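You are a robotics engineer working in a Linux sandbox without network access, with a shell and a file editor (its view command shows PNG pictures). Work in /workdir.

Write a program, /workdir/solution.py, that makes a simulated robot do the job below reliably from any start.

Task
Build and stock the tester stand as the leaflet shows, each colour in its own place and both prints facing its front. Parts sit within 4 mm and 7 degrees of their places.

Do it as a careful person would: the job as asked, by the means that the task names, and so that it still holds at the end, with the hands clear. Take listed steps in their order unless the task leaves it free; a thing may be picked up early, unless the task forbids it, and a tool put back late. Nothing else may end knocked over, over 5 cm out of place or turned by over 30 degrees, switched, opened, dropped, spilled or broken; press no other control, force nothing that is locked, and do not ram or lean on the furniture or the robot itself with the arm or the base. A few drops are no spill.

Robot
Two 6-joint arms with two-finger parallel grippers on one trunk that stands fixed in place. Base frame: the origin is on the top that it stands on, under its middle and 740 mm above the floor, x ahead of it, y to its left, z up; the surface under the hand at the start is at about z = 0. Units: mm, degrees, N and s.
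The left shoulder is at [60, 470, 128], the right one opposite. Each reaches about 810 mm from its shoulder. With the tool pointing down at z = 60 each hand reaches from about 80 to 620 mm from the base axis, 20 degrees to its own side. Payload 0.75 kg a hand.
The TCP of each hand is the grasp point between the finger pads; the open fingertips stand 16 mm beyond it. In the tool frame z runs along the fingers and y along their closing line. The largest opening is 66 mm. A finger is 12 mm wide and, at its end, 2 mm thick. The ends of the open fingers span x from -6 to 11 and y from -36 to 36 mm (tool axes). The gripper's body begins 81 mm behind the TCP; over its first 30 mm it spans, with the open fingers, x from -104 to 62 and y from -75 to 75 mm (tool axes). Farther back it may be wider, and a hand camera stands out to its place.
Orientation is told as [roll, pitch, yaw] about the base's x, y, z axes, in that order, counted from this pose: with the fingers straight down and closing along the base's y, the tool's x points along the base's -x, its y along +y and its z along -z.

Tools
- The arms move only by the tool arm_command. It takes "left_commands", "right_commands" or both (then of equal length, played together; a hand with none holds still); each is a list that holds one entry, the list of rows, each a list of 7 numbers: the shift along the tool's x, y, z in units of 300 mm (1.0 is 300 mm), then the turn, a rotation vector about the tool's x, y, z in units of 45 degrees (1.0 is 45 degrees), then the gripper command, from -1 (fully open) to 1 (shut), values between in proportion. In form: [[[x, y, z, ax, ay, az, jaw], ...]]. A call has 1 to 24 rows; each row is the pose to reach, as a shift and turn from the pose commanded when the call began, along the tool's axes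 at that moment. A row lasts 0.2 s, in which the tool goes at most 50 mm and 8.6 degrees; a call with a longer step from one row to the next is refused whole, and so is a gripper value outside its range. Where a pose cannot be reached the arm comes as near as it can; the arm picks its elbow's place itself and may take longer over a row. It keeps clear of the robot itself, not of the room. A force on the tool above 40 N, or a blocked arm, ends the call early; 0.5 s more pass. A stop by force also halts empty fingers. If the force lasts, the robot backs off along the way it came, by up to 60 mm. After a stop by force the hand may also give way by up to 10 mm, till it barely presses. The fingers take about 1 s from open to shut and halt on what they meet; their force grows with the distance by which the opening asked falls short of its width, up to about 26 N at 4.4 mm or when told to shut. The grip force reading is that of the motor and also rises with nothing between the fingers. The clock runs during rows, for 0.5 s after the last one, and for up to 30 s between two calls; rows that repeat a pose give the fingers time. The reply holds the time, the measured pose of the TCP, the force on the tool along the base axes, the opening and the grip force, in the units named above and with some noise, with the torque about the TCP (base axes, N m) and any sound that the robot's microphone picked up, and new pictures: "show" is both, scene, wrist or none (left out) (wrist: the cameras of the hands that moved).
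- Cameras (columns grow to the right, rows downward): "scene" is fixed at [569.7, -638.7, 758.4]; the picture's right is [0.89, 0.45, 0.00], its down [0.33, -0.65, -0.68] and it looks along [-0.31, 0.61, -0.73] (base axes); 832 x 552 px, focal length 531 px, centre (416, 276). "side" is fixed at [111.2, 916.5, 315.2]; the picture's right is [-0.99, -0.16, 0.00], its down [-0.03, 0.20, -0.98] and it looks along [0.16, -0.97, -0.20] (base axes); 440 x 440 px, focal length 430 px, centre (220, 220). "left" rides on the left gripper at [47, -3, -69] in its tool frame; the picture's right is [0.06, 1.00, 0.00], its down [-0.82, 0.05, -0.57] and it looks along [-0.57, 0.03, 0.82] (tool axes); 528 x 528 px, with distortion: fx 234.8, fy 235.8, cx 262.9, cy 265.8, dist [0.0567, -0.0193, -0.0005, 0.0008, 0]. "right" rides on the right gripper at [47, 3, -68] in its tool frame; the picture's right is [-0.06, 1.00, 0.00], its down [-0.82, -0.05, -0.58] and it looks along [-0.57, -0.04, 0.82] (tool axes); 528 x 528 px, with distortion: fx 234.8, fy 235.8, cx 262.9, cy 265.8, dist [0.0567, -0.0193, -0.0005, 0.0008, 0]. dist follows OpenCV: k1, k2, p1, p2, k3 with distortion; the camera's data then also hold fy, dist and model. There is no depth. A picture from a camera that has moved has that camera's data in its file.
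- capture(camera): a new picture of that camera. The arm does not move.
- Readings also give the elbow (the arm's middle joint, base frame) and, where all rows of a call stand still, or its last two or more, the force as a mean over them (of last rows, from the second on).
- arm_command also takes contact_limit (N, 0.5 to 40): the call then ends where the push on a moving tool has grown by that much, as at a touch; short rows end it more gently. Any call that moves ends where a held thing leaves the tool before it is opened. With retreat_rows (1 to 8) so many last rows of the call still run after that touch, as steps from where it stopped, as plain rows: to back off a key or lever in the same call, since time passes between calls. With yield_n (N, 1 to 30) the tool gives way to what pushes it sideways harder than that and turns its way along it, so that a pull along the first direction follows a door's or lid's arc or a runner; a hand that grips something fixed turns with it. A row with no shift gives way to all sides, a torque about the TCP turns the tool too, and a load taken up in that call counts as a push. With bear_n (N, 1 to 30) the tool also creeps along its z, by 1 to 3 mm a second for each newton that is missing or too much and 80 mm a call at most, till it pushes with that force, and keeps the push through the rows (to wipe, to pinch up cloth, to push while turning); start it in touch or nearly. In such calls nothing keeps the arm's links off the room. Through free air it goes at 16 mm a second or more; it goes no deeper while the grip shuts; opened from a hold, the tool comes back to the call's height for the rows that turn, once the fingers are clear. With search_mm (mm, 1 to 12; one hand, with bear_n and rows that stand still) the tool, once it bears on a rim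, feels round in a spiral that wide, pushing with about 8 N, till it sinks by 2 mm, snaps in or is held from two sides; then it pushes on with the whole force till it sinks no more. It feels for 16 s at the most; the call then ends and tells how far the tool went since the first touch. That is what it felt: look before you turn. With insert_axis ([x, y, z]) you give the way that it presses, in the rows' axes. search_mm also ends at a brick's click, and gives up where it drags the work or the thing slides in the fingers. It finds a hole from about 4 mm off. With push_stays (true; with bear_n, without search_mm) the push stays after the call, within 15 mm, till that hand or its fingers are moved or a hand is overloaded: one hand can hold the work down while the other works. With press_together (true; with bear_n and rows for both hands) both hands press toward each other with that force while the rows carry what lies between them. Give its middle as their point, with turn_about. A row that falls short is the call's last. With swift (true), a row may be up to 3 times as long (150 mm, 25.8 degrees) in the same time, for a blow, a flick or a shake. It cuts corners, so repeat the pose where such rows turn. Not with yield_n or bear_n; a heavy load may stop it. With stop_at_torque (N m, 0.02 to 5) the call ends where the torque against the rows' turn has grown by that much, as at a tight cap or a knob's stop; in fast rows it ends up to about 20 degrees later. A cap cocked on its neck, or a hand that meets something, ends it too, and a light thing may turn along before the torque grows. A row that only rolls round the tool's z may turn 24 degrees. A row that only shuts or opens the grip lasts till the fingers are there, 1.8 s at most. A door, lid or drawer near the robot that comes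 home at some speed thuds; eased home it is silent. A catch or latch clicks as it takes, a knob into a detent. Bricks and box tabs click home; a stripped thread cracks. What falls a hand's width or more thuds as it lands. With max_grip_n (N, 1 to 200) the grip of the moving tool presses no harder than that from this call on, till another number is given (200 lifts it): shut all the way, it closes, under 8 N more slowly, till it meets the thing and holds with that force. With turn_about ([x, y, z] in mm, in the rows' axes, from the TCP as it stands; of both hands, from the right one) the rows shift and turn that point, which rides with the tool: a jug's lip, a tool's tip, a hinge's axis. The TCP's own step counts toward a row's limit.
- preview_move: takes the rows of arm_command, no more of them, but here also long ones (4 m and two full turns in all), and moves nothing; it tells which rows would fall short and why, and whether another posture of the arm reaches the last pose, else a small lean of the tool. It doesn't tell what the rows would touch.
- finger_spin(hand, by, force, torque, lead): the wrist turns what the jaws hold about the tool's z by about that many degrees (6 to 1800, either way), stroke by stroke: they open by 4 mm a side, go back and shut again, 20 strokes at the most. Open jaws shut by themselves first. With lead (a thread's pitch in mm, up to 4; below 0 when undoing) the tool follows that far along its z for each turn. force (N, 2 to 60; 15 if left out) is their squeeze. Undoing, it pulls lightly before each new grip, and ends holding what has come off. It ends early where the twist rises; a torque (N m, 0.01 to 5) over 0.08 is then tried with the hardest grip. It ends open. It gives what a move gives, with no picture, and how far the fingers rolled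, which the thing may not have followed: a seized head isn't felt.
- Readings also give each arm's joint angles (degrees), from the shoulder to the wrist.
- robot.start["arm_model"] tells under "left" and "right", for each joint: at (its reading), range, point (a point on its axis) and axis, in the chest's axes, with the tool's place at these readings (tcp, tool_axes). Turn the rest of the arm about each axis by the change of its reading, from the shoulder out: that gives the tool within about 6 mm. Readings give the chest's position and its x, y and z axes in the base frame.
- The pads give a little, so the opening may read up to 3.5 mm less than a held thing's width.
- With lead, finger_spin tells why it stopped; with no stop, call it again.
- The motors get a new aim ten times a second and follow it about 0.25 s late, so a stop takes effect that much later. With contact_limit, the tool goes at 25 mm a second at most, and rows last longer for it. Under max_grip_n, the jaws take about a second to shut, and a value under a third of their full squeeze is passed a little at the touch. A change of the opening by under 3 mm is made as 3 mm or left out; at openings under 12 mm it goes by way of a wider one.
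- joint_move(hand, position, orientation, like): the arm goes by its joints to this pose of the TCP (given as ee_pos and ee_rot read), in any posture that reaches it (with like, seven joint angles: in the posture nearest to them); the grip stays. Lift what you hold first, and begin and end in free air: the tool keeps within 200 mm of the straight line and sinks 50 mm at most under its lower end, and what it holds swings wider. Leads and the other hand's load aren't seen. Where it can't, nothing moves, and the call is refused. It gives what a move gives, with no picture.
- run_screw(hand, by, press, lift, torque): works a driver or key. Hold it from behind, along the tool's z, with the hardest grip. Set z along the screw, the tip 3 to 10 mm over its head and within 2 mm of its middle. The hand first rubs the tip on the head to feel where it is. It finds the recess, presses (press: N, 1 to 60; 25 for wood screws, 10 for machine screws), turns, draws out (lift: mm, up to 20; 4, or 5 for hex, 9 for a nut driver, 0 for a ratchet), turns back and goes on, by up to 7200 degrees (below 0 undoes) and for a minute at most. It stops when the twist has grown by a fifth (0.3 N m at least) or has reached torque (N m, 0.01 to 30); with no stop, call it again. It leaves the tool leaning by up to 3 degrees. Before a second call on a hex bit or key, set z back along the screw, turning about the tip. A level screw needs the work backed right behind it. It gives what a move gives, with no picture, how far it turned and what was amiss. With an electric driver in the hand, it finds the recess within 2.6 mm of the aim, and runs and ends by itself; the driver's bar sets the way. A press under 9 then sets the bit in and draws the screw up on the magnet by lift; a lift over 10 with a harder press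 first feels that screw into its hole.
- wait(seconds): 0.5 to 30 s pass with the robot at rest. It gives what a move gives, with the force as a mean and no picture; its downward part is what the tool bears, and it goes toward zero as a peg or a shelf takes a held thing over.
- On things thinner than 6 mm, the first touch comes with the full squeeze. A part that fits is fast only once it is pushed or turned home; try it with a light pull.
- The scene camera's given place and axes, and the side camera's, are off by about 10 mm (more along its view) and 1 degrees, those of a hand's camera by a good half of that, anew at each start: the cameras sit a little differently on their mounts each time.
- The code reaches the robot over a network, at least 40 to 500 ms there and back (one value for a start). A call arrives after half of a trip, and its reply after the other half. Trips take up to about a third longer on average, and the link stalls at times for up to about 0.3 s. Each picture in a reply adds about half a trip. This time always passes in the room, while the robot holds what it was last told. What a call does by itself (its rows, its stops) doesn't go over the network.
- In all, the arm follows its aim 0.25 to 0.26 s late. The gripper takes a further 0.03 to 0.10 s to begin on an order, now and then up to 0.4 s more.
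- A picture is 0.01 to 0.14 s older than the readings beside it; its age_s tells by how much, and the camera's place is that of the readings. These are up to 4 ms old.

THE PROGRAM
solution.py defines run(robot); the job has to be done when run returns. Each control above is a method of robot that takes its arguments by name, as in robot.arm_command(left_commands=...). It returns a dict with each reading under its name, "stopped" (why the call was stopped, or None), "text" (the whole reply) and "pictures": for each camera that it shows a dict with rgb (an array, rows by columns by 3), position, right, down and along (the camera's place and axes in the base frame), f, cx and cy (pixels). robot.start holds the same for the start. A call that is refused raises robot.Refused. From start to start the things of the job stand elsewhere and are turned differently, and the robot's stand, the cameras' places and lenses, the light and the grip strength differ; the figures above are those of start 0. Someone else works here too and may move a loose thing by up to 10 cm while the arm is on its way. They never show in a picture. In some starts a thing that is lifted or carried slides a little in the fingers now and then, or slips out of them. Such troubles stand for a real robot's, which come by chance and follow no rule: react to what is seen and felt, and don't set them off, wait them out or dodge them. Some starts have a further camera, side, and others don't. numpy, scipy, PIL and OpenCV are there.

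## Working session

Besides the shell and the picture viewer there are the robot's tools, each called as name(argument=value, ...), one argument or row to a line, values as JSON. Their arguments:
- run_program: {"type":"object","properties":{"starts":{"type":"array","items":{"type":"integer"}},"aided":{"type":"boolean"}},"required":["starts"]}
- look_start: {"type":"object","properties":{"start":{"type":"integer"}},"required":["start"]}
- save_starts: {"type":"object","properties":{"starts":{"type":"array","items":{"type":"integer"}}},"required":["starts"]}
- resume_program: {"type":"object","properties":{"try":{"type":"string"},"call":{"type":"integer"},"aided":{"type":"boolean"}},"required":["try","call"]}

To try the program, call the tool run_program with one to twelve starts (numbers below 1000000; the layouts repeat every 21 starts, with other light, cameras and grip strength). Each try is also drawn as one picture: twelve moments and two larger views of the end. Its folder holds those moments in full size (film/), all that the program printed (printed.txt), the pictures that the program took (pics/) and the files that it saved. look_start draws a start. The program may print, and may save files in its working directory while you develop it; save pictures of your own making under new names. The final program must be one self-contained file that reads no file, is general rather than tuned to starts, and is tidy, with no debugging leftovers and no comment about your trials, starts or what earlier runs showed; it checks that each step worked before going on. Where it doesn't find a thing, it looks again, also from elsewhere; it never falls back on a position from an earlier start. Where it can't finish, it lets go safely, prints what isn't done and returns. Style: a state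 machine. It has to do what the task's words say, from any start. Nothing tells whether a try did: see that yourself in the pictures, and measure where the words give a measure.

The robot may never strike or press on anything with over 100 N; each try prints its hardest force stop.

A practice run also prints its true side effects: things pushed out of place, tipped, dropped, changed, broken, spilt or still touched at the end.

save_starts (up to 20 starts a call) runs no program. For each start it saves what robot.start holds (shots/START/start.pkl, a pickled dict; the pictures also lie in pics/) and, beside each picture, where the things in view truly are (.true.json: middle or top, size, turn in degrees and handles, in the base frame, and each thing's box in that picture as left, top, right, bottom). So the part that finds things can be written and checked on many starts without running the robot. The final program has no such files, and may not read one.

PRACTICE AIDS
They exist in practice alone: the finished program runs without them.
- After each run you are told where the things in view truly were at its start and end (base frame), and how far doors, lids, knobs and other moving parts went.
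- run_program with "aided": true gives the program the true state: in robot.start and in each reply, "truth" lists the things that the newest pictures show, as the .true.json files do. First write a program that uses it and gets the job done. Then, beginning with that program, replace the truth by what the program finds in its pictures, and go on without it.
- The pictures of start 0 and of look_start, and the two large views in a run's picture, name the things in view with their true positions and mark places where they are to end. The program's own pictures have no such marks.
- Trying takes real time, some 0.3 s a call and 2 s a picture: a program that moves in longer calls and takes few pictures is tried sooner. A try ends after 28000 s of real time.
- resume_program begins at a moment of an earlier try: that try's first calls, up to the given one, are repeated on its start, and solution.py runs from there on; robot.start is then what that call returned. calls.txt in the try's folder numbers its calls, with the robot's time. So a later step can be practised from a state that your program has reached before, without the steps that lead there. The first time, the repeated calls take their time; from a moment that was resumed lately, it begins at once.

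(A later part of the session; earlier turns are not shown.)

```bash
cd /workdir && cat dev/src/50_parts.py dev/src/60_find.py
```

```text
# ---------------------------------------------------------------- the kit
# Plinth frame: origin under its middle, x along the lipstick row, -y toward its front.
# Every part has its origin in the middle of its underside and the plinth's axes when it is in its place.

PLINTH_TOP = 22.0
ROW_Y, HEADER_Y, STRIP_Y, POT_Y, PANEL_X = 18.0, 64.0, -68.0, -38.0, 104.0
LIPSTICK_X, POT_X = np.arange(6) * 31 - 77.5, np.array([-68.0, 0, 68])
SLOT_FLOOR, STRIP_FLOOR, DECK_LEVEL, LIPSTICK_FLOOR, POT_FLOOR = 6.0, 12.0, 62.0, 17.0, 16.0
PLINTH_BLOCK = block(232, 154, 0, PLINTH_TOP)

PLINTH_RIM = rim_edges(0, 0, 232, 154, PLINTH_TOP, WHITE, is_hole=False)
PLINTH_SLOTS = np.vstack([rim_edges(0, y, 171, 4.6, PLINTH_TOP - 1.3, WHITE) for y in (HEADER_Y, STRIP_Y)]
                         + [rim_edges(x, ROW_Y, 6.6, 56.8, PLINTH_TOP - 1.3, WHITE) for x in (-PANEL_X, PANEL_X)])
PLINTH_POCKETS = np.vstack([rim_edges(x, ROW_Y, 21.8, 21.8, PLINTH_TOP - 1.3, WHITE, 0.3) for x in LIPSTICK_X]
                           + [circle_edges(x, POT_Y, 20.8, PLINTH_TOP - 1.3, WHITE, 0.3) for x in POT_X])
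DECK_HOLES = np.vstack([rim_edges(x, 0, 20.2, 20.2, 4.7, RED, 0.6) for x in LIPSTICK_X]
                       + [rim_edges(x, 0, 7.2, 21.2, 4.7, RED, 0.6) for x in (-PANEL_X, PANEL_X)])

# Rack frame: origin under its middle, x from the side panels toward the header card.
RACK_BLOCK = block(220, 195, 0, 16)
RACK_PLACES = {"first side panel": planar(-70.5, -40, -90, 4), "second side panel": planar(-70.5, 40, -90, 4),
               "front strip": planar(19.5, 0, -90, 4), "header card": planar(94.5, 0, -90, 4)}
REST_HEIGHT = 14.0
REST_SOLIDS = [block(136, 12, -14, 0), block(12, 80, -14, 0, -62), block(12, 80, -14, 0, 62)]

# Leaflet frame: origin at the middle of its foot, x away from the reader.
LEAFLET_SOLIDS = [block(50, 424, 0, 326, 23).at(turn(y=35)), block(130, 424, 0, 100, 135)]
LEAFLET_PAGE = shift(z=2.5) @ turn(y=35) @ turn(z=-90) @ turn(x=90)
PLAN_ON_LEAFLET = LEAFLET_PAGE @ shift(134.5, 42.8) @ np.diag([0.457, 0.433, 1, 1])


def level_outline(solid, eye, contrast):
    edges = box_edges(solid, eye, contrast)
    return edges[edges[:, 5] == 0]


def plinth_outline(eye):
    return level_outline(PLINTH_BLOCK, eye, (-0.5, 0, 0.8))


def plinth_edges(eye):
    rim = PLINTH_RIM.copy()
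    rim[wall_slant(rim, eye) > 0, 12] = 0.3
    holes = np.vstack([PLINTH_SLOTS, PLINTH_POCKETS])
    slant = wall_slant(holes, eye)
    return np.vstack([rim, holes[(slant > -0.9) & (slant < np.where(holes[:, 12] < 1, 0.25, 0.7))]])


def rack_edges(eye):
    return level_outline(RACK_BLOCK, eye, BLUISH)


def leaflet_edges(eye):
    """The leaflet's foot, and the plinth, deck and pots in its view from above."""
    foot = placed_edges(line_edge((-210, 0, 0), (210, 0, 0), (0, 1, 0), WHITE), LEAFLET_PAGE)
    plan = [rim_edges(0, 0, 232, 154, 0, DARK, is_hole=False), rim_edges(0, ROW_Y, 232, 56, 0, RED, is_hole=False),
            *(circle_edges(x, POT_Y, 22, 0, DARK, is_hole=False) for x in POT_X)]
    plan = placed_edges(np.vstack(plan), PLAN_ON_LEAFLET)
    plan[:, 3:6] /= norm(plan[:, 3:6])[:, None]
    return np.vstack([foot, plan])


def pinch(point, azimuth, tilt):
    """The tool's pose on a part that it pinches at this point."""
    return shift(*point) @ attitudes([azimuth], [tilt])[0] @ shift(*-PINCH)


def skimming(grip, normal, level):
    """The grip, moved along the normal till the fingertips just clear the plane at this level."""
    tips = apply(grip, [(x, 0, FINGER_SECTIONS[-1, 0]) for x in FINGER_SECTIONS[-1, 1:3]])
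    return shift(*(level + 0.5 - (tips @ normal).min()) * normal) @ grip


def tilt_cost(tilt):
    """Small tilts are best, and those that turn the camera toward the part's side."""
    return (abs(tilt + 5) / 20) ** 2 * (2 if tilt > 0 else 1)


class Hold:
    """One way to pinch a part: the tool's poses on it, each with a cost, and the width between the pads.

    The margin is the room beside each pad when the fingers come, the slack when they leave.
    A shallow hold takes a flat part from what it lies on, with the fingertips down on that.
    """

    def __init__(self, width, margin, slack, choices, is_shallow=False):
        self.width, self.is_shallow = width, is_shallow
        self.taking, self.leaving = width + 2 * margin, width + 2 * slack
        self.grips, self.costs = (np.array(column) for column in zip(*choices))

    @functools.cache
    def turned(self, angle):
        """For each grip, the index of the grip that it becomes when the part is turned by this angle."""
        return abs((turn(z=angle) @ self.grips)[:, None] - self.grips).sum((2, 3)).argmin(1)


class Kind:
    """What all parts of one sort have in common."""

    solids, symmetries, holds = (), (0,), ()
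    # How deep the part sinks into its place, and how much its sideways offset in a picture of the hand counts.
    depth, sway = PLINTH_TOP - SLOT_FLOOR, 0.5
    # How far above its place it may seem to stop, by the arm's readings, and still be let go.
    shortfall = 8.0

    def skin(self):
        return np.vstack([solid.surface(14) for solid in self.solids])

    def edges(self, eye, colour):
        raise NotImplementedError

    def cocked(self, side, rise):
        """The part turned about the end of its underside on this side, so that the other end is up by the rise."""
        half = self.solids[0].half[:2]
        end = side * np.eye(3)[half.argmax()]
        return shift(*end * half.max()) @ turn(*np.cross(UP, end) * rise / (2 * half.max()) / DEG) @ shift(*-end * half.max())


class Panel(Kind):
    solids, symmetries, sway = (block(6, 56, 0, 56), block(6, 20, 56, 68)), (0, 180), 0.0
    holds = (Hold(6, 6, 4, [(pinch((0, 0, 40), azimuth, tilt), tilt_cost(tilt))
                            for azimuth in (90, -90) for tilt in range(-60, 41, 10)]),
             Hold(56, 5, 5, [(skimming(pinch((0, 0, 32), 90 + 90 * side, tilt), np.array([side, 0, 0]), -3), 30 + tilt / 10)
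                             for side in (-1, 1) for tilt in (-65, -60, -55, -50)], is_shallow=True))

    def edges(self, eye, colour):
        body = box_edges(self.solids[0], eye, DARK, bevel=0.4, creases=0.8, step=2.5, is_glossy=True)
        tab = box_edges(self.solids[1], eye, DARK, bevel=1.0, creases=0.3, step=2.5, is_glossy=True)
        body = body[~self.solids[1].hides(eye, body[:, :3], 0.8)]
        tab = tab[(tab[:, 2] > 58) & ((tab[:, 2] > 66) | ~self.solids[0].hides(eye, 3 * tab[:, :3] - 2 * eye, 0.8))]
        tab[self.solids[0].hides(eye, 3 * tab[:, :3] - 2 * eye), 9:13] = (*ANY, 0.3)
        edges = np.vstack([body, tab])
        edges[abs(edges[:, 3]) > 0.9, 12] *= 2.5
        return edges


class Deck(Kind):
    solids, symmetries, depth = (block(232, 56, 0, 6),), (0, 180), 12.0
    holds = (Hold(56, 5, 5, [(pinch((x, 0, -5), azimuth, tilt), abs(x) / 8 + tilt_cost(tilt))
                             for azimuth in (0, 180) for x in (0, -18, 18, -36, 36) for tilt in range(-40, 31, 10)]),
             Hold(10.8, 4, 3, [(skimming(pinch((x, 0, 3), azimuth, tilt), UP, 0), 20 + abs(x) / 4 + abs(tilt) / 3)
                               for azimuth in (90, -90) for x in (0, -31, 31) for tilt in range(-30, 31, 10)], is_shallow=True))

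    def edges(self, eye, colour):
        holes = DECK_HOLES.copy()
        slant = wall_slant(holes, eye)
        holes[slant > 0, 2] = 1.3
        return np.vstack([box_edges(self.solids[0], eye, RED, bevel=0.6), holes[abs(slant) < 0.9]])


class Lipstick(Kind):
    solids, symmetries = (block(19, 19, 0, 74),), (0, 90, 180, 270)
    depth = DECK_LEVEL + 6 - LIPSTICK_FLOOR
    holds = (Hold(19, 5, 2, [(pinch((0, 0, z), azimuth, tilt), cost + tilt_cost(tilt))
                             for azimuth in symmetries for z, cost in ((59, 0), (63, 3))
                             for tilt in (-70, -60, -50, -40, -30, -20, -10, 0, 15, 30, 45, 55)]),)

    def edges(self, eye, colour):
        edges = box_edges(block(18.6, 18.6, 0, 73.8), eye, ANY, bevel=1.8, creases=1.0, step=2)
        edges[edges[:, 5] != 0, 12] *= 0.5
        edges[(edges[:, 2] < 17) & (edges[:, 12] > 0.4), 9:12] = DARK
        edges[(edges[:, 2] < 2) & (edges[:, 5] == 0), 12] = 0.4
        band = rim_edges(0, 0, 19, 19, 18, DARK, 1.5, step=2)
        band = band[(band[:, 6:9] * (eye - band[:, :3])).sum(1) > 0.1 * norm(eye)]
        band[:, 6:9] = -UP
        return np.vstack([edges, band])


class Pot(Kind):
    solids, symmetries = (block(40, 40, 0, 28, is_round=True),), range(0, 360, 15)
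    depth, shortfall = PLINTH_TOP - POT_FLOOR, 3.0
    holds = (Hold(40, 5, 2.5, [(pinch((0, 0, 15), azimuth, tilt), tilt_cost(tilt))
                               for azimuth in symmetries for tilt in range(-50, 31, 10)]),)
    CONTRASTS = dict(green=(-0.8, 0.7, 0), yellow=(0.35, 0.4, -0.85), blue=(-0.7, 0, 0.7))

    def edges(self, eye, colour):
        top, lower = (circle_edges(0, 0, radius, z, self.CONTRASTS[colour], is_hole=False, count=60)
                      for radius, z in ((19.7, 27.3), (19.9, 15.7)))
        return np.where(wall_slant(top, eye)[:, None] > 0, lower, top)


class Card(Kind):
    """A white board whose print is on its -y face."""

    sway, shortfall = 0.0, 4.5

    def __init__(self, height, bite, floor):
        self.height, self.depth = height, PLINTH_TOP - floor
        self.solids = (block(170, 4, 0, height),)
        self.holds = (Hold(4, 6, 4, [(pinch((x, 0, height - bite), azimuth, tilt), abs(x) / 25 + tilt_cost(tilt))
                                     for azimuth in (0, 180) for x in (0, -34, 34, -60, 60) for tilt in range(-50, 41, 10)]),)

    def edges(self, eye, colour):
        edges = box_edges(self.solids[0], eye, BRIGHT, creases=1.0, step=7.0)
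        is_crease = ~edges[:, 9:12].any(1)
        if abs(eye[1]) < 25:
            # Seen edge-on, only the ends of its top tell where the card is within its own plane.
            edges[(abs(edges[:, 4]) > 0.5) & (edges[:, 2] > 1), 9:13] = (-0.3, 0.2, 0.7, 8.0)
        on_print = (edges[:, 1] < 0) & (abs(edges[:, 4]) < 0.5) & (eye[1] < -2)
        edges[on_print, 6:9] = (self.solids[0].place[:3, 3] - edges[on_print, :3]) * [1, 0, 1] * (1 - abs(edges[on_print, 3:6]))
        edges[on_print, 6:9] /= norm(edges[on_print, 6:9])[:, None]
        edges[on_print, 9:12] = RED
        return edges[on_print | ~is_crease]


PANEL, DECK, LIPSTICK, POT, HEADER, STRIP = Panel(), Deck(), Lipstick(), Pot(), Card(135, 20, SLOT_FLOOR), Card(36, 14, STRIP_FLOOR)
RACK_KINDS = dict(zip(RACK_PLACES, (PANEL, PANEL, STRIP, HEADER)))


class Part:
    """One part of the kit. Its place is in the base frame, None while it is lost.

    Its seat is where it belongs and its socket where it sits now, if it does, both in the plinth's frame.
    """

    def __init__(self, name, kind, place=None, colour=None, seat=None):
        self.name, self.kind, self.place, self.colour, self.seat = name, kind, place, colour, seat
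        self.socket = None
        self.last_seen = None
        self.setbacks = 0

    @property
    def is_seated(self):
        return self.socket is not None and norm(self.socket[:3, 3] - self.seat[:3, 3]) < 6

    def solids(self, place=None):
        place = self.place if place is None else place
        return [] if place is None else [solid.at(place) for solid in self.kind.solids]

    def edges(self, eye):
        return self.kind.edges(eye, self.colour)


def kit(lipstick_colours, pot_colours):
    """The parts in the order of the leaflet's steps."""
    return [Part("first side panel", PANEL, seat=shift(-PANEL_X, ROW_Y, SLOT_FLOOR)),
            Part("second side panel", PANEL, seat=shift(PANEL_X, ROW_Y, SLOT_FLOOR)),
            Part("lipstick deck", DECK, seat=shift(0, ROW_Y, DECK_LEVEL)),
            *(Part(colour + " lipstick", LIPSTICK, colour=colour, seat=shift(x, ROW_Y, LIPSTICK_FLOOR))
              for colour, x in zip(lipstick_colours, LIPSTICK_X)),
            *(Part(colour + " balm pot", POT, colour=colour, seat=shift(x, POT_Y, POT_FLOOR)) for colour, x in zip(pot_colours, POT_X)),
            Part("header card", HEADER, seat=shift(0, HEADER_Y, SLOT_FLOOR)),
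            Part("front strip", STRIP, seat=shift(0, STRIP_Y, STRIP_FLOOR))]


def group_edges(eye, base_edges, members, shown):
    """The edges of a base and of the shown parts on it that the parts, given with their poses on it, leave in sight."""
    groups = [(None, base_edges)] + [(part, placed_edges(part.edges(apply(inv(place), eye)), place))
                                     for part, place in members if part.kind in shown]
    return np.vstack([edges[in_sight(eye, edges[:, :3], [solid for part, place in members if part is not owner
                                                         for solid in part.solids(place)])] for owner, edges in groups])

# ---------------------------------------------------------------- finding things

def best_placements(evidence, grid, inside, yaws, count):
    """Slides a shape over a map of evidence for and against it; `inside` weighs points of the shape's frame."""
    cell = grid[0, 1, 0] - grid[0, 0, 0]
    reach = int(160 / cell) * cell
    around = ground_grid((-reach, reach + 1), (-reach, reach + 1), 0, cell)
    scores = np.array([cv2.filter2D(evidence.astype(np.float32), -1, inside(apply(turn(z=-yaw), around)).astype(np.float32),
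                                    borderType=cv2.BORDER_CONSTANT) for yaw in yaws])
    found = []
    for _ in range(count):
        k, row, column = np.unravel_index(scores.argmax(), scores.shape)
        found.append(planar(*grid[row, column, :2], yaws[k]))
        near = abs((yaws - yaws[k] + 90) % 180 - 90) < 25
        scores[near[:, None, None] & (norm(grid - grid[row, column]) < 35)] = -np.inf
    return found


def rectangle(width, depth, border):
    def inside(points):
        excess = np.maximum(abs(points[..., 0]) - width / 2, abs(points[..., 1]) - depth / 2)
        return np.where(excess < 0, 1.0, np.where(excess < border, -1.0, 0.0))
    return inside


def leeway(camera, place, mm, degrees, slack):
    """The covariance of a thing that stands on the table, seen by a camera whose own pose is a little off."""
    level = moved(spread((mm, mm, 0.01), (0.01, 0.01, degrees)), pose(place[:3, :3].T))
    return level + moved(spread(*slack), inv(place) @ camera)


def find_plinth(view, occluders=()):
    """Searches the whole view for the plinth, though the hand may be tilted well off its reading."""
    grid = ground_grid((20, 560), (-280, 320), PLINTH_TOP, 4)
    wrist = apply(view.arm.tool(view.q), (0, 0, -view.arm.chain.hand))
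    for roll, pitch in sorted(itertools.product((0, -5, 5, -10, 10), repeat=2), key=norm)[:13]:
        camera = shift(*wrist) @ turn(roll, pitch) @ shift(*-wrist) @ view.camera
        colours, valid = view.colours_at(grid, camera)
        ratio = (colours + 2) / view.table
        evidence = np.clip(np.minimum(np.log(ratio[..., 2] / ratio[..., 0]) - 0.25, ratio[..., 1] - 0.7) * 8, -1, 1) * valid
        matches = []
        for guess in best_placements(evidence, grid, rectangle(232, 154, 20), np.arange(0, 180, 5), 2):
            covariance = leeway(camera, guess, 15, 6, (10, 5))
            rough = match_edges(view, camera, plinth_outline, guess, covariance, (30, 20, 14, 9, 6), occluders).place
            for flip in (turn(), turn(z=180)):
                matches.append(match_edges(view, camera, plinth_edges, guess @ flip, moved(covariance, flip),
                                           (10, 7, 5, 3, 2, 2), occluders, start=rough @ flip))
        best = max(matches, key=lambda match: match.support * min(match.count, 250))
        if best.support > 0.88 and best.count > 150:
            best.place = view.camera @ inv(camera) @ best.place
            return best
    return None


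def find_in_hand(view, arm, slides, pivots=(0,)):
    """How the held part sits in the hand; it may have slid down by these lengths and pivoted between the pads."""
    part, mount = arm.held, arm.mount()
    best, merit = None, -np.inf
    for slide, pivot in itertools.product(slides, pivots):
        grip = shift(z=slide) @ arm.grip @ shift(*PINCH) @ turn(y=pivot) @ shift(*-PINCH)
        covariance = (moved(spread((0.7, 0.15, 0.7), (0.5, 0.5 if len(pivots) == 1 else 2, 0.4)), grip @ shift(*PINCH))
                      + moved(spread(0.15, 0.1), grip @ mount) + spread((0, 0, 1), 0))
        match = match_edges(view, mount, part.edges, inv(grip), covariance, (4, 3, 2))
        if match.clarity - 0.004 * (abs(slide) + abs(pivot)) > merit:
            best, merit = match, match.clarity - 0.004 * (abs(slide) + abs(pivot))
    return best


def calibrate(arms, sightings, plinth):
    """Finds the arms' joint errors, their cameras' mounts and the plinth's place from views of the plinth.

    A sighting is a view, the plinth's pose in its camera's frame and the covariance of that pose.
    Returns the plinth's place and how badly each sighting fits, in standard deviations.
    """
    size = len(Arm.CALIBRATION_SPREAD)
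    groups = []
    for index, arm in enumerate(arms):
        own = [k for k, sighting in enumerate(sightings) if sighting[0].arm is arm]
        if own:
            seen = np.array([sightings[k][1] for k in own])
            noise = [sightings[k][2] + moved(spread(0.25, 0.05), inv(sightings[k][1])) for k in own]
            groups.append((index, own, np.array([sightings[k][0].q for k in own]), seen, inv(np.linalg.cholesky(noise))))

    def misses(unknowns):
        result = np.zeros((len(sightings), 6))
        for index, own, q, seen, whiten in groups:
            calibration = unknowns[index * size:(index + 1) * size] * Arm.CALIBRATION_SPREAD
            cameras = arms[index].tool(q, calibration) @ arms[index].mount(calibration)
            result[own] = (whiten @ untwist(inv(cameras @ seen) @ planar(*unknowns[-3:]))[..., None])[..., 0]
        return result

    def residuals(unknowns):
        result = misses(unknowns)
        return np.r_[(result / (1 + (result ** 2).mean(1, keepdims=True) / 4) ** 0.25).ravel(), unknowns[:-3]]

    first = np.r_[np.concatenate([arm.calibration / Arm.CALIBRATION_SPREAD for arm in arms]), plinth[:2, 3], yaw_of(plinth)]
    unknowns = least_squares(residuals, first, method="lm").x
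    for index, arm in enumerate(arms):
        arm.calibration = unknowns[index * size:(index + 1) * size] * Arm.CALIBRATION_SPREAD
    return planar(*unknowns[-3:]), norm(misses(unknowns)) / np.sqrt(6)
```

```bash
cd /workdir && cat dev/src/65_survey.py dev/src/70_cell.py
```

```text
# ---------------------------------------------------------------- finding the kit in several views

TABLE = ((-70, 640), (-560, 430))
CLEAR = 0.44
LIPSTICK_TINTS = dict(beige=(-0.03, 0.05, 0.04), pink=(0.0, 0.42, 0.52), orange=(-0.43, 0.63, -0.33),
                      red=(-0.68, 1.0, 0.35), purple=(-0.52, 0.38, 0.92), brown=(-0.9, 0.2, 0.1))
POT_TINTS = dict(green=(-0.16, -0.62, -0.06), yellow=(0.0, -0.05, -0.58), blue=(-0.1, -0.58, 0.7))
DECK_TINT, RACK_TINT = (-0.14, 0.56, 0.54), (-0.18, -0.22, 0.38)
PRINT_TINT, PAPER_TINT = (-0.35, 0.62, 0.48), (0.15, -0.17, 0.26)


def tint_distance(tints, reference):
    return norm((tints - reference) * [0.45, 1, 1])


def likeness(reference, width=0.18):
    return lambda tints: np.exp(-0.5 * (tint_distance(tints, reference) / width) ** 2)


def darkness(tints):
    return np.clip((-tints[..., 0] - 0.35) / 0.5, 0, 1)


def evidence_maps(views, grid, judges, occluders):
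    """For each judge, what the views together say of each grid point, from 0 to 1; nearer views count for more."""
    totals, weights = np.zeros((len(judges),) + grid.shape[:2]), np.full(grid.shape[:2], 0.25)
    for view in views:
        distance = norm(grid - view.camera[:3, 3])
        near = distance < 600
        if near.any():
            tints, valid = view.tints_at(grid[near], occluders)
            near[near] = valid
            worth = (300 / np.maximum(distance[near], 200)) ** 2
            totals[:, near] += worth * np.array([judge(tints[valid]) for judge in judges])
            weights[near] += worth
    return totals / weights


def spots(evidence, grid, radius, count, occluders):
    """The places of the most distinct round patches of evidence that lie clear of the solids."""
    cell = grid[0, 1, 0] - grid[0, 0, 0]
    smooth = cv2.GaussianBlur(evidence, (0, 0), 0.5 * radius / cell)
    ring = np.round(2 * radius / cell * np.array([(np.cos(a), np.sin(a)) for a in np.arange(12) * np.pi / 6])).astype(int)
    scores = smooth - np.sort([np.roll(smooth, step, (0, 1)) for step in ring], 0)[-4:].mean(0)
    for solid in occluders:
        scores[solid.distance(grid) < radius] = 0
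    found = []
    while len(found) < count and scores.max() > 0.02:
        point = grid[np.unravel_index(scores.argmax(), scores.shape)]
        found.append(planar(*point[:2]))
        scores[norm(grid - point) < 2 * radius] = 0
    return found


def best_views(views, model, place, occluders, count):
    """The views that show most of the model's edges, and show them largest."""
    def worth(view):
        camera = view.camera
        edges = visible_edges(model, camera, place, occluders)
        valid = view.colours_at(apply(place, edges[:, :3]), camera)[1] if len(edges) else np.zeros(0)
        share = valid.sum() / len(model(apply(inv(place), camera[:3, 3])))
        return (share > 0.4) * share ** 2 / max(norm(camera[:3, 3] - place[:3, 3]), 200)
    corners = apply(place, model(np.array([0, 0, 300.0]))[::7, :3])
    views = sorted(views, key=lambda view: -view.colours_at(corners)[1].mean() / norm(view.camera[:3, 3] - place[:3, 3]))
    rated = sorted(((worth(view), view) for view in views[:2 * count + 2]), key=lambda pair: -pair[0])
    return [view for value, view in rated[:count] if value > 0.35 * rated[0][0]]


def fit_standing(views, model, guesses, mm, degrees, occluders, reaches=(8, 5, 3, 2)):
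    """Fits a thing that stands level to the best of the views. Returns its place and how clearly it shows there."""
    def fit(view, guess, mm, degrees, reaches):
        return match_edges(view, view.camera, model, guess, leeway(view.camera, guess, mm, degrees, (1, 0.25)), reaches, occluders)

    views = best_views(views, model, guesses[0], occluders, 4)
    if not views:
        return guesses[0], 0.0
    height = guesses[0][2, 3]
    first = max((fit(view, guess, mm, degrees, reaches) for view in views[:2] for guess in guesses), key=lambda match: match.clarity)
    place = levelled(first.place, height)
    matches = [fit(view, place, 1.5, degrees / 3, (4, 3, 2)) for view in views]
    clarities = np.array([match.clarity for match in matches])
    mean = np.average([untwist(inv(place) @ match.place) for match in matches], 0, clarities ** 3 + 1e-9)
    return levelled(place @ twist(mean), height), clarities.mean()


def stocked_rack_edges(eye):
    members = [(Part(name, kind), RACK_PLACES[name]) for name, kind in RACK_KINDS.items()]
    edges = group_edges(eye, rack_edges(eye), members, RACK_KINDS.values())
    return edges[(edges[:, 2] > 18) | (edges[:, 9:12] == BLUISH).all(1)]


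def clearest(fits):
    """The place of the clearest of these fits, if it is clear enough."""
    place, clarity = max(fits, key=lambda fit: fit[1], default=(None, 0))
    return place if clarity > CLEAR else None


def find_rack(views, occluders):
    grid = ground_grid(*TABLE, 16, 5)
    evidence = evidence_maps(views, grid, [likeness(RACK_TINT)], occluders)[0] - 0.15
    guess = best_placements(evidence, grid, rectangle(220, 195, 20), np.arange(0, 180, 5), 1)[0]
    return clearest(fit_standing(views, stocked_rack_edges, [guess @ planar(x, 0, yaw) for x in (0, 12, -12)], 10, 4,
                                 occluders, (16, 10, 6, 3, 2)) for yaw in (0, 90, 180, 270))


def with_print_in_front(views, card, occluders):
    """The card's pose, turned round if need be so that its -y face is the printed one."""
    def redness(place):
        points = apply(place, [(x, -2, card.kind.height * share) for x in range(-70, 71, 20) for share in (0.6, 0.75, 0.9)])
        facing = [view for view in views if apply(inv(place), view.camera[:3, 3])[1] < -60]
        seen = [tints[valid, 1] for tints, valid in (view.tints_at(points, occluders) for view in facing) if valid.any()]
        return np.median(np.concatenate(seen)) if seen else PRINT_TINT[1] / 3
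    return max((card.place, card.place @ turn(z=180)), key=redness)


def find_deck(views, occluders, area, heights):
    grid = ground_grid(*area, heights[0] + 6, 4)
    evidence = evidence_maps(views, grid, [likeness(DECK_TINT)], occluders)[0] - 0.15
    guesses = best_placements(evidence, grid, rectangle(232, 56, 12), np.arange(0, 180, 3), 2)
    return clearest(fit_standing(views, Part("deck", DECK).edges, [shift(z=height) @ guess], 6, 3, occluders, (12, 8, 5, 3, 2))
                    for guess in guesses for height in heights)


def find_stand(views, model, occluders, area):
    """Searches for the plinth with all that already stands on it."""
    grid = ground_grid(*area, PLINTH_TOP, 4)
    evidence = evidence_maps(views, grid, [likeness(PAPER_TINT, 0.25), likeness(DECK_TINT)], occluders).sum(0) - 0.3
    guesses = best_placements(evidence, grid, rectangle(232, 154, 20), np.arange(0, 180, 5), 3)
    return clearest(fit_standing(views, model, [guess @ planar(0, y, yaw) for y in (0, 14, -14)], 12, 5, occluders, (20, 12, 7, 4, 2))
                    for guess in guesses for yaw in (0, 180))


def on_plan(xs, ys):
    """Where places of the plinth are drawn on the leaflet."""
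    return apply(PLAN_ON_LEAFLET, [(x, y, 0) for x in xs for y in ys])


def find_leaflet(view):
    """Looks for the red bar amid grey paper that the leaflet's view from above shows."""
    shifts = ground_grid((380, 620), (-260, 260), 0, 3).reshape(-1, 1, 3)
    along = np.linspace(-100, 100, 9)
    bar, bar_valid = view.tints_at(shifts + on_plan(along, (ROW_Y - 19, ROW_Y + 19)))
    paper, paper_valid = view.tints_at(shifts + np.vstack([on_plan(along, (62, 75)), on_plan((-132, 132), (-50, 0, 20, 40)),
                                                           on_plan((-104, -34, 34, 104), (-25, -50))]))
    scores = ((likeness(PRINT_TINT, 0.3)(bar) * bar_valid).mean(1) * (likeness(PAPER_TINT, 0.25)(paper) * paper_valid).mean(1))
    pivot = shift(*on_plan([0], [0])[0])
    guesses = [shift(*shifts[scores.argmax(), 0]) @ pivot @ turn(z=yaw) @ inv(pivot) for yaw in (0, -3, 3, -6, 6)]
    matches = [match_edges(view, view.camera, leaflet_edges, guess, leeway(view.camera, guess, 8, 3, (1, 0.25)), (6, 4, 3, 2, 2))
               for guess in guesses]
    return max(matches, key=lambda match: match.clarity)


def read_colours(view, leaflet, xs, y, references):
    """The names of the colours drawn at these places of the plinth, or None if they are not plain to see."""
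    seen = [view.tints_at(apply(leaflet, on_plan((x - 3, x, x + 3), (y - 3, y, y + 3)))) for x in xs]
    if not all(valid.all() for _, valid in seen):
        return None
    tints = np.array([np.median(tints, 0) for tints, _ in seen])
    distances = tint_distance(tints[:, None], np.array(list(references.values())))
    rows, columns = linear_sum_assignment(distances)
    return [list(references)[column] for column in columns] if distances[rows, columns].max() < 0.45 else None


def find_pot(views, pot, occluders, area):
    grid = ground_grid(*area, 25, 4)
    evidence = evidence_maps(views, grid, [likeness(POT_TINTS[pot.colour])], occluders)[0]
    return clearest(fit_standing(views, pot.edges, [guess], 5, 0.1, occluders) for guess in spots(evidence, grid, 20, 2, occluders))


def lipstick_colour(views, place, occluders):
    """The name of the colour of the cap at this place, if it has one of the kit's."""
    points = apply(place, [(x, y, z) for x in (-3, 3) for y in (-3, 3) for z in (42, 52, 62, 70)])
    near = [view for view in views if norm(view.camera[:3, 3] - points[0]) < 500]
    seen = [tints[valid] for tints, valid in (view.tints_at(points, occluders) for view in near) if valid.any()]
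    if not seen:
        return None
    distances = {name: tint_distance(np.median(np.vstack(seen), 0), tint) for name, tint in LIPSTICK_TINTS.items()}
    return min(distances, key=distances.get) if min(distances.values()) < 0.4 else None


def find_lipstick(views, lipstick, occluders, area):
    """Looks for a dark foot under a cap of the right colour."""
    grid = ground_grid(*area, 7, 3)
    foot = evidence_maps(views, grid, [darkness], occluders)[0]
    cap = evidence_maps(views, grid + 55 * UP, [likeness(LIPSTICK_TINTS[lipstick.colour], 0.25)], occluders)[0]
    evidence = np.sqrt(cv2.GaussianBlur(foot, (0, 0), 2) * cap)
    for guess in spots(evidence, grid, 11, 8, occluders):
        place, clarity = fit_standing(views, lipstick.edges, [guess @ turn(z=yaw) for yaw in (0, 30, 60)], 5, 15, occluders)
        if clarity > CLEAR + 0.03 and lipstick_colour(views, place, occluders) == lipstick.colour:
            return place
    return None


# ---------------------------------------------------------------- the two arms in their room

POST = [block(90, 90, 0, 700, is_round=True), block(130, 130, 0, 60, is_round=True)]
BEYOND = [block(500, 400, 0, 145, 400, 660)]
# Until the parts and the leaflet have been found, the arms keep clear of all the room where they might be.
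UNSEEN_PARTS = [block(700, 1300, 0, 80, 300), block(330, 700, 0, 145, 300, 440)]
UNSEEN_LEAFLET = [solid.at(planar(425, y, 0)) for solid in LEAFLET_SOLIDS for y in (-140, 280, 700)]


class Cell:
    """Both arms, what stands around them, and safe travel among it."""

    def __init__(self, robot):
        self.robot = robot
        self.arms = [Arm(robot, "left"), Arm(robot, "right")]
        bases = [block(230, 230, 0, 70, *arm.chain.shoulder[:2], is_round=True) for arm in self.arms]
        self.fixtures = {"robot": POST + bases, "beyond": BEYOND, "unseen parts": UNSEEN_PARTS, "leaflet": UNSEEN_LEAFLET}
        self.plinth = None
        self.parts = []

    def other(self, arm):
        return self.arms[arm is self.arms[0]]

    def obstacles(self, arm, ignored=(), with_plinth=True):
        """What this arm has to keep clear of; without an arm, all but the robot."""
        solids = [solid for group in self.fixtures.values() for solid in group]
        if arm is not None:
            solids += arm_solids(self.other(arm))
            ignored = (*ignored, arm.held)
        if self.plinth is not None and with_plinth:
            solids.append(PLINTH_BLOCK.at(self.plinth))
        return solids + [solid for part in self.parts if part not in ignored for solid in part.solids()]

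    def occluders(self, ignored=(), with_plinth=True):
        """The solids that are known to stand in the way of a view."""
        return [solid for solid in self.obstacles(None, ignored, with_plinth) if solid not in UNSEEN_PARTS + UNSEEN_LEAFLET]

    def skin(self, arm):
        if arm.held is None:
            return hand_skin(arm.opening)
        return np.vstack([hand_skin(arm.width), with_room(apply(inv(arm.grip), arm.held.kind.skin), 2.0)])

    def travel(self, arm, goal):
        """Takes the arm through free air to these joint readings."""
        skin, solids = self.skin(arm), self.obstacles(arm)
        path = plan_path(arm, goal, skin, solids, 12) or plan_path(arm, goal, skin, solids, 3)
        if path is None:
            raise Setback("no free way for the %s arm" % arm.name)
        arm.follow(path)

    def park(self, arm):
        goal = arm.joints(pose(TOOL_DOWN, arm.chain.shoulder * [0, 0.92, 0] + [280, 0, 230]))
        if abs(goal - arm.q)[:3].max() > 3 * DEG:
            self.travel(arm, goal)

    def free(self, arm, tools, room=15.0):
        """Those of the tool poses that the arm reaches with room to spare."""
        tools = tools[arm.reaches(tools)]
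        if not len(tools):
            return tools
        return tools[arm_clearance(arm, arm.joints(tools), self.skin(arm), self.obstacles(arm)) >= room]

    def nearest(self, arm, tools):
        """The joint readings of the tool pose that takes the least travel and the least bent wrist."""
        q = arm.joints(tools)
        return q[(abs(q - arm.q) @ [2, 2, 2, 1, 1, 0.4] + abs(q[:, 3])).argmin()]

    def find_mounts(self):
        for arm in self.arms:
            mount = find_mount(View(self.robot.start["pictures"][arm.name], arm))
            for x in (260, 200, 320):
                if mount is None:
                    self.travel(arm, arm.joints(pose(TOOL_DOWN, (x, arm.chain.shoulder[1] * 0.6, 230))))
                    mount = find_mount(arm.look())
            if mount is None:
                raise Setback("the %s camera does not show the fingers" % arm.name)
            arm.rough_mount = mount

    def first_sight_of_plinth(self, arm):
        known = [] if self.plinth is None else [self.plinth[:2, 3]]
        for x, y in known + [(250, 20), (150, 20), (340, 20), (250, 120), (250, -80), (150, 120), (150, -80)]:
            tools = self.free(arm, viewpoints(arm, (x, y, 0), (340,), attitudes((-30, 0, 30), (0,), (-20, -10, 0, 10, 20))))
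            if len(tools):
                self.travel(arm, self.nearest(arm, tools))
                view = arm.look()
                match = find_plinth(view)
                if match:
                    return view, match
        raise Setback("the plinth is not to be seen")

    def calibrate(self):
        """Learns where each hand truly is by looking at the plinth from many postures. Returns the views."""
        sightings = []
        for arm in self.arms:
            self.park(self.other(arm))
            view, match = self.first_sight_of_plinth(arm)
            sightings.append((view, inv(view.camera) @ match.place, match.covariance))
            self.plinth, misses = calibrate(self.arms, sightings, levelled(match.place))
            tools = self.free(arm, viewpoints(arm, self.plinth[:3, 3], (215, 270), attitudes(
                range(-180, 180, 20), (-30, -15, 0, 15, 30), (-25, 0, 25))), 22)
            for goal in sorted(informative(arm, tools, 8), key=lambda q: q[5]):
                self.travel(arm, goal)
                view = arm.look()
                match = find_plinth(view)
                if match:
                    sightings.append((view, inv(view.camera) @ match.place, match.covariance))
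                    self.plinth, misses = calibrate(self.arms, sightings, self.plinth)
            if sum(sighting[0].arm is arm and miss < 4 for sighting, miss in zip(sightings, misses)) < 5:
                raise Setback("too few clear views of the plinth from the %s hand" % arm.name)
        return [sighting[0] for sighting in sightings]

    def view_of(self, arm, target, distances, orientations, room=15.0):
        """A picture of the target from the handiest of these viewpoints, or None if none is to be had."""
        tools = self.free(arm, viewpoints(arm, target, distances, orientations), room)
        if not len(tools):
            return None
        self.travel(arm, self.nearest(arm, tools))
        return arm.look()

    def views_around(self, target, count, distances, yaws, tilts=(-20, 0, 20)):
        """Pictures of the target from so many of these sides, taken by whichever empty hand gets there."""
        views = []
        for yaw in yaws:
            orientations = attitudes((yaw - 20, yaw, yaw + 20), tilts, (-15, 0, 15))
            for arm in sorted(self.arms, key=lambda arm: norm(arm.chain.shoulder - target)):
                if len(views) < count and arm.held is None and arm.reaches(viewpoints(arm, target, distances, orientations)).any():
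                    self.park(self.other(arm))
                    view = self.view_of(arm, target, distances, orientations)
                    if view:
                        views.append(view)
                        break
        return views

    def side_views(self, arm, part, count):
        """Yields pictures of the part from aslant, where heights show; each from another side, the clearest side first."""
        if arm_clearance(arm, arm.q[None], hand_skin(Arm.OPEN), self.obstacles(arm))[0] > 3:
            arm.opening = Arm.OPEN
        body = part.solids()[0]
        distances = np.array([190, 240]) + max(0, 2.5 * body.half[2] - 95)
        tools = self.free(arm, viewpoints(arm, body.place[:3, 3], distances, attitudes(range(-180, 180, 30), (-45, -30, -10))))
        if len(tools):
            q, occluders, cameras = arm.joints(tools), self.occluders((part,)), tools @ arm.mount()
            sights = body.local(cameras[:, :3, 3])
            seen = np.array([len(visible_edges(part.edges, camera, part.place, occluders)) for camera in cameras])
            broadside = abs(sights[:, :2]) @ body.half[1::-1] / norm(sights) / norm(body.half[:2])
            merits = seen / max(seen.max(), 1) + np.minimum(broadside, 0.65) - 0.06 * abs(q - arm.q).sum(1)
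            for _ in range(count):
                if merits.max() > -np.inf:
                    best = merits.argmax()
                    merits[norm(tools[:, :3, 0] - tools[best, :3, 0]) < 0.6] = -np.inf
                    self.travel(arm, q[best])
                    yield arm.look()

    def stand_edges(self, eye):
        members = [(part, part.socket) for part in self.parts if part.socket is not None]
        return group_edges(eye, plinth_edges(eye), members, (DECK, POT))

    def move_plinth(self, place):
        self.plinth = levelled(place)
        for part in self.parts:
            if part.socket is not None:
                part.place = self.plinth @ part.socket

    def track_plinth(self, view):
        """The plinth's pose as this view has it, small errors of the arm included; None if it is not where it was."""
        occluders = [solid for part in self.parts if part.socket is None for solid in part.solids()]
        for mm, degrees, reaches in ((2, 0.5, (8, 5, 3, 2, 2)), (8, 3, (24, 16, 10, 6, 3, 2))):
            match = match_edges(view, view.camera, self.stand_edges, self.plinth,
                                leeway(view.camera, self.plinth, mm, degrees, (1, 0.3)), reaches, occluders)
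            if match.clarity > CLEAR or match.count < 20:
                if match.count > 70:
                    self.move_plinth(match.place)
                return match.place
        return None
```

```bash
cd /workdir && cat dev/src/80_transfer.py
```

```text
# ---------------------------------------------------------------- choosing a grip

STAND_OFF = 45.0


def lift_for(cell, part, place):
    """How far the part has to be lifted straight up before it is free."""
    is_in_stand = PLINTH_BLOCK.at(cell.plinth).distance(place[:3, 3] * [1, 1, 0]) <= 0
    return max(28.0, part.seat[2, 3] + part.kind.depth + 12 - place[2, 3] if is_in_stand else 0)


def station_costs(cell, arm, part, place, grips, opening, rise, backing):
    """For each of these grips of the part at this place: how awkward it is, infinite where it can't be had."""
    tools, skin = place @ grips, hand_skin(opening)
    stations = np.array([tools, shift(z=rise) @ tools, shift(z=-4) @ tools, tools @ shift(z=-backing)])
    costs = np.full(len(tools), np.inf)
    usable = arm.reaches(stations.reshape(-1, 4, 4)).reshape(4, -1).all(0)
    if usable.any():
        q = arm.joints(stations[:, usable].reshape(-1, 4, 4)).reshape(4, -1, 6)
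        room = np.min([arm_clearance(arm, angles, skin, cell.obstacles(None, (part,))) for angles in q[[0, 3]]]
                      + [clearance(tools[usable], skin[skin[:, 2] < -55], part.solids(place))], 0)
        q = q / DEG
        excess = [45 - q[..., 2].min(0), 35 - q[..., 4].min(0), abs(q[0, :, 5]) - 150, 3 * (q[0, :, 1] - 61), 6 * (5 - room)]
        costs[usable] = np.where(room > -0.6, ((np.maximum(0, excess) / 12) ** 2).sum(0) + (q[0, :, 3] / 45) ** 2, np.inf)
    return costs


class Transfer:
    """One trip of a part: how awkward it is, the arm, its hold and grip, and the goal; its socket if that is in the stand."""

    def __init__(self, cost=np.inf, arm=None, hold=None, grip=None, goal=None, socket=None):
        self.cost, self.arm, self.hold, self.grip, self.goal, self.socket = cost, arm, hold, grip, goal, socket


def best_transfer(cell, part, start, goal, is_socket):
    """The least awkward way to take the part from the start to the goal."""
    kind, best = part.kind, Transfer()
    for hold, arm in itertools.product(kind.holds, cell.arms):
        if hold.costs.min() > best.cost:
            continue
        taking = station_costs(cell, arm, part, start, hold.grips, hold.taking, lift_for(cell, part, start), STAND_OFF)
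        if np.isfinite(taking).any():
            leaving = station_costs(cell, arm, part, goal, hold.grips, hold.leaving, kind.depth + 12, 20)
            costs = hold.costs + taking + np.array([leaving[hold.turned(angle)] for angle in kind.symmetries])
            turning, grip = np.unravel_index(costs.argmin(), costs.shape)
            if costs.min() < best.cost:
                turned = goal @ turn(z=kind.symmetries[turning])
                best = Transfer(costs.min(), arm, hold, hold.grips[grip], turned, inv(cell.plinth) @ turned if is_socket else None)
    return best


def free_spots(cell, part, near):
    """Places on the table with room all round for the part, the nearest first."""
    points = ground_grid((80, 441), (-340, 301), 10, 40).reshape(-1, 3)
    room = np.min([solid.distance(points) for solid in cell.occluders((part,))], 0)
    points = points[room > 45 + norm(part.kind.solids[0].half[:2])]
    return [planar(*point[:2]) for point in sorted(points, key=lambda point: norm(point - near))]


def halfway_stops(cell, part):
    """Where the part can be left standing, to be taken up again with another grip or by the other hand."""
    if part.kind is PANEL:
        return [(cell.plinth @ other.seat, True) for other in cell.parts
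                if other.kind is PANEL and other is not part and other.socket is None and part.socket is None]
    if part.kind in (POT, LIPSTICK):
        return [(spot, False) for spot in free_spots(cell, part, (part.place[:3, 3] + cell.plinth[:3, 3]) / 2)[:24:2]]
    return []


def plan_transfer(cell, part):
    """The next trip of the part: to its seat, or to a halfway stop if that is much handier."""
    seat = cell.plinth @ part.seat
    best = best_transfer(cell, part, part.place, seat, True)
    least = best.cost
    for stop, is_socket in halfway_stops(cell, part) if least > 14 else ():
        first = best_transfer(cell, part, part.place, stop, is_socket)
        if first.cost + 6 < least:
            cost = first.cost + 6 + best_transfer(cell, part, first.goal, seat, True).cost
            if cost < least:
                best, least = first, cost
    return best


# ---------------------------------------------------------------- putting a part in

def correct_grip(view, arm, may_have_pivoted):
    """Takes over what the picture shows of how the part has slid, or pivoted, between the pads."""
    match = find_in_hand(view, arm, (0, -3, 3, 6, 9, 12), (0, -6, 6, -12, 12, -18, 18) if may_have_pivoted else (0,))
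    if match.clarity > CLEAR:
        change = untwist(arm.grip @ match.place)
        shares = np.full(6, 1.0 if norm(change[3:]) > 3 * DEG or (may_have_pivoted and norm(change[:2]) > 2.5) else arm.held.kind.sway)
        shares[2] = abs(change[2]) > 2.5
        arm.grip = inv(twist(shares * change)) @ arm.grip


def leading_corner(arm):
    """The end at which a held card goes in first, and that corner of it in the tool's frame."""
    side = -1 if arm.grip[0, 3] > 15 else 1
    return side, apply(inv(arm.grip), (side * arm.held.kind.solids[0].half[0], 0, 0))


def card_pose(arm, goal, overshoot, tilt):
    """The held card's pose with its leading corner so far beyond its place, and with this share of its entering tilt."""
    side, kind = leading_corner(arm)[0], arm.held.kind
    return goal @ shift(x=side * overshoot) @ kind.cocked(side, 0.7 * tilt * kind.depth)


def hook_in(arm, goal):
    """Dips a corner of the held card into its slot, draws it against the slot's end and levels the card there."""
    corner, level = leading_corner(arm)[1], 0.55 * arm.held.kind.depth
    arm.lower_by_shoulder(corner, apply(inv(goal) @ arm.tool(), corner)[2] - level)
    for overshoot, tilt in ((3.0, 1), (2.0, 0)):
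        arm.glide(shift(z=level) @ card_pose(arm, goal, overshoot, tilt) @ arm.grip, 2, rest=2, is_free=False)


def sink(arm, goal, mouth):
    """Pushes the held part gently down into its place. Returns how far it has stayed above the bottom.

    The goal is its pose at the bottom; the mouth is the same pose as the opening at the top has it.
    """
    kind = arm.held.kind
    reach = max(kind.solids[0].half[:2])

    def offset():
        return untwist(inv(goal) @ arm.held_place())

    if isinstance(kind, Card):
        hook_in(arm, goal)
        mouth = card_pose(arm, goal, 2.0, 0)
    else:
        arm.lower_by_shoulder(inv(arm.grip)[:3, 3], offset()[2] - max(kind.depth - 6.5, 0))
    stalls, before = 0, np.inf
    for _ in range(30):
        left = offset()[2]
        stalls = stalls + 1 if before - left < 1.5 else 0
        has_entered, before = left < kind.depth - 3.5, left
        if stalls > (0 if left < 2.2 else 4 if has_entered else 3):
            break
        line = twist(np.clip((left - 5) / (kind.depth - 5), 0, 1) * untwist(inv(goal) @ mouth))
        if has_entered and stalls:
            line = shift(*np.clip(0.5 * (offset()[:2] - line[:2, 3]), -1, 1)) @ line
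        push = min(9, max(5, left + 3.5)) + 1.5 * stalls if has_entered else 6
        target = shift(z=left - push) @ goal @ line
        if stalls:
            radius = 0.5 + 0.5 * stalls
            swing = 0 if kind is POT else min(radius / reach / DEG, 1.5)
            wiggle = [planar(radius * np.cos(angle), radius * np.sin(angle), swing * np.sin(1.5 * angle))
                      for angle in np.arange(1, 7) * np.pi / 3 + stalls]
            arm.follow(arm.joints(target @ np.array(wiggle + [np.eye(4)]) @ arm.grip), rest=1, is_free=False)
        else:
            arm.glide(target @ arm.grip, 5, rest=1, is_free=False)
    return offset()[2]


def find_seated(view, part, place, occluders):
    """Fits a part that should sit at this place, but may have stayed above it, wholly or with one end."""
    kind, covariance = part.kind, spread((0.8, 0.8, 3.0), (1.5, 1.5, 2))
    matches = [match_edges(view, view.camera, part.edges, place, covariance, (5, 3, 2, 2), occluders, start=shift(z=height) @ place)
               for height in (0, 5, 10)]
    matches += [match_edges(view, view.camera, part.edges, place @ kind.cocked(side, kind.depth), covariance, (5, 3, 2, 2), occluders)
                for side in (-1, 1) if kind not in (LIPSTICK, POT)]
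    return max(matches, key=lambda match: match.clarity - 0.008 * abs(match.place[2, 3] - place[2, 3]))


def seat_miss(cell, view, part, socket):
    """The twist from the socket to where the view shows the part, or None if it does not show it clearly."""
    plinth = cell.track_plinth(view)
    if plinth is None:
        return None
    match = find_seated(view, part, plinth @ socket, cell.occluders((part,), with_plinth=False))
    return untwist(inv(plinth @ socket) @ match.place) if match.clarity > CLEAR - 0.04 and match.count > 15 else None


def sits_right(miss):
    return miss is not None and norm(miss[:2]) < 3.5 and abs(miss[2]) < 3.2 and norm(miss[3:]) < 5.5 * DEG
```

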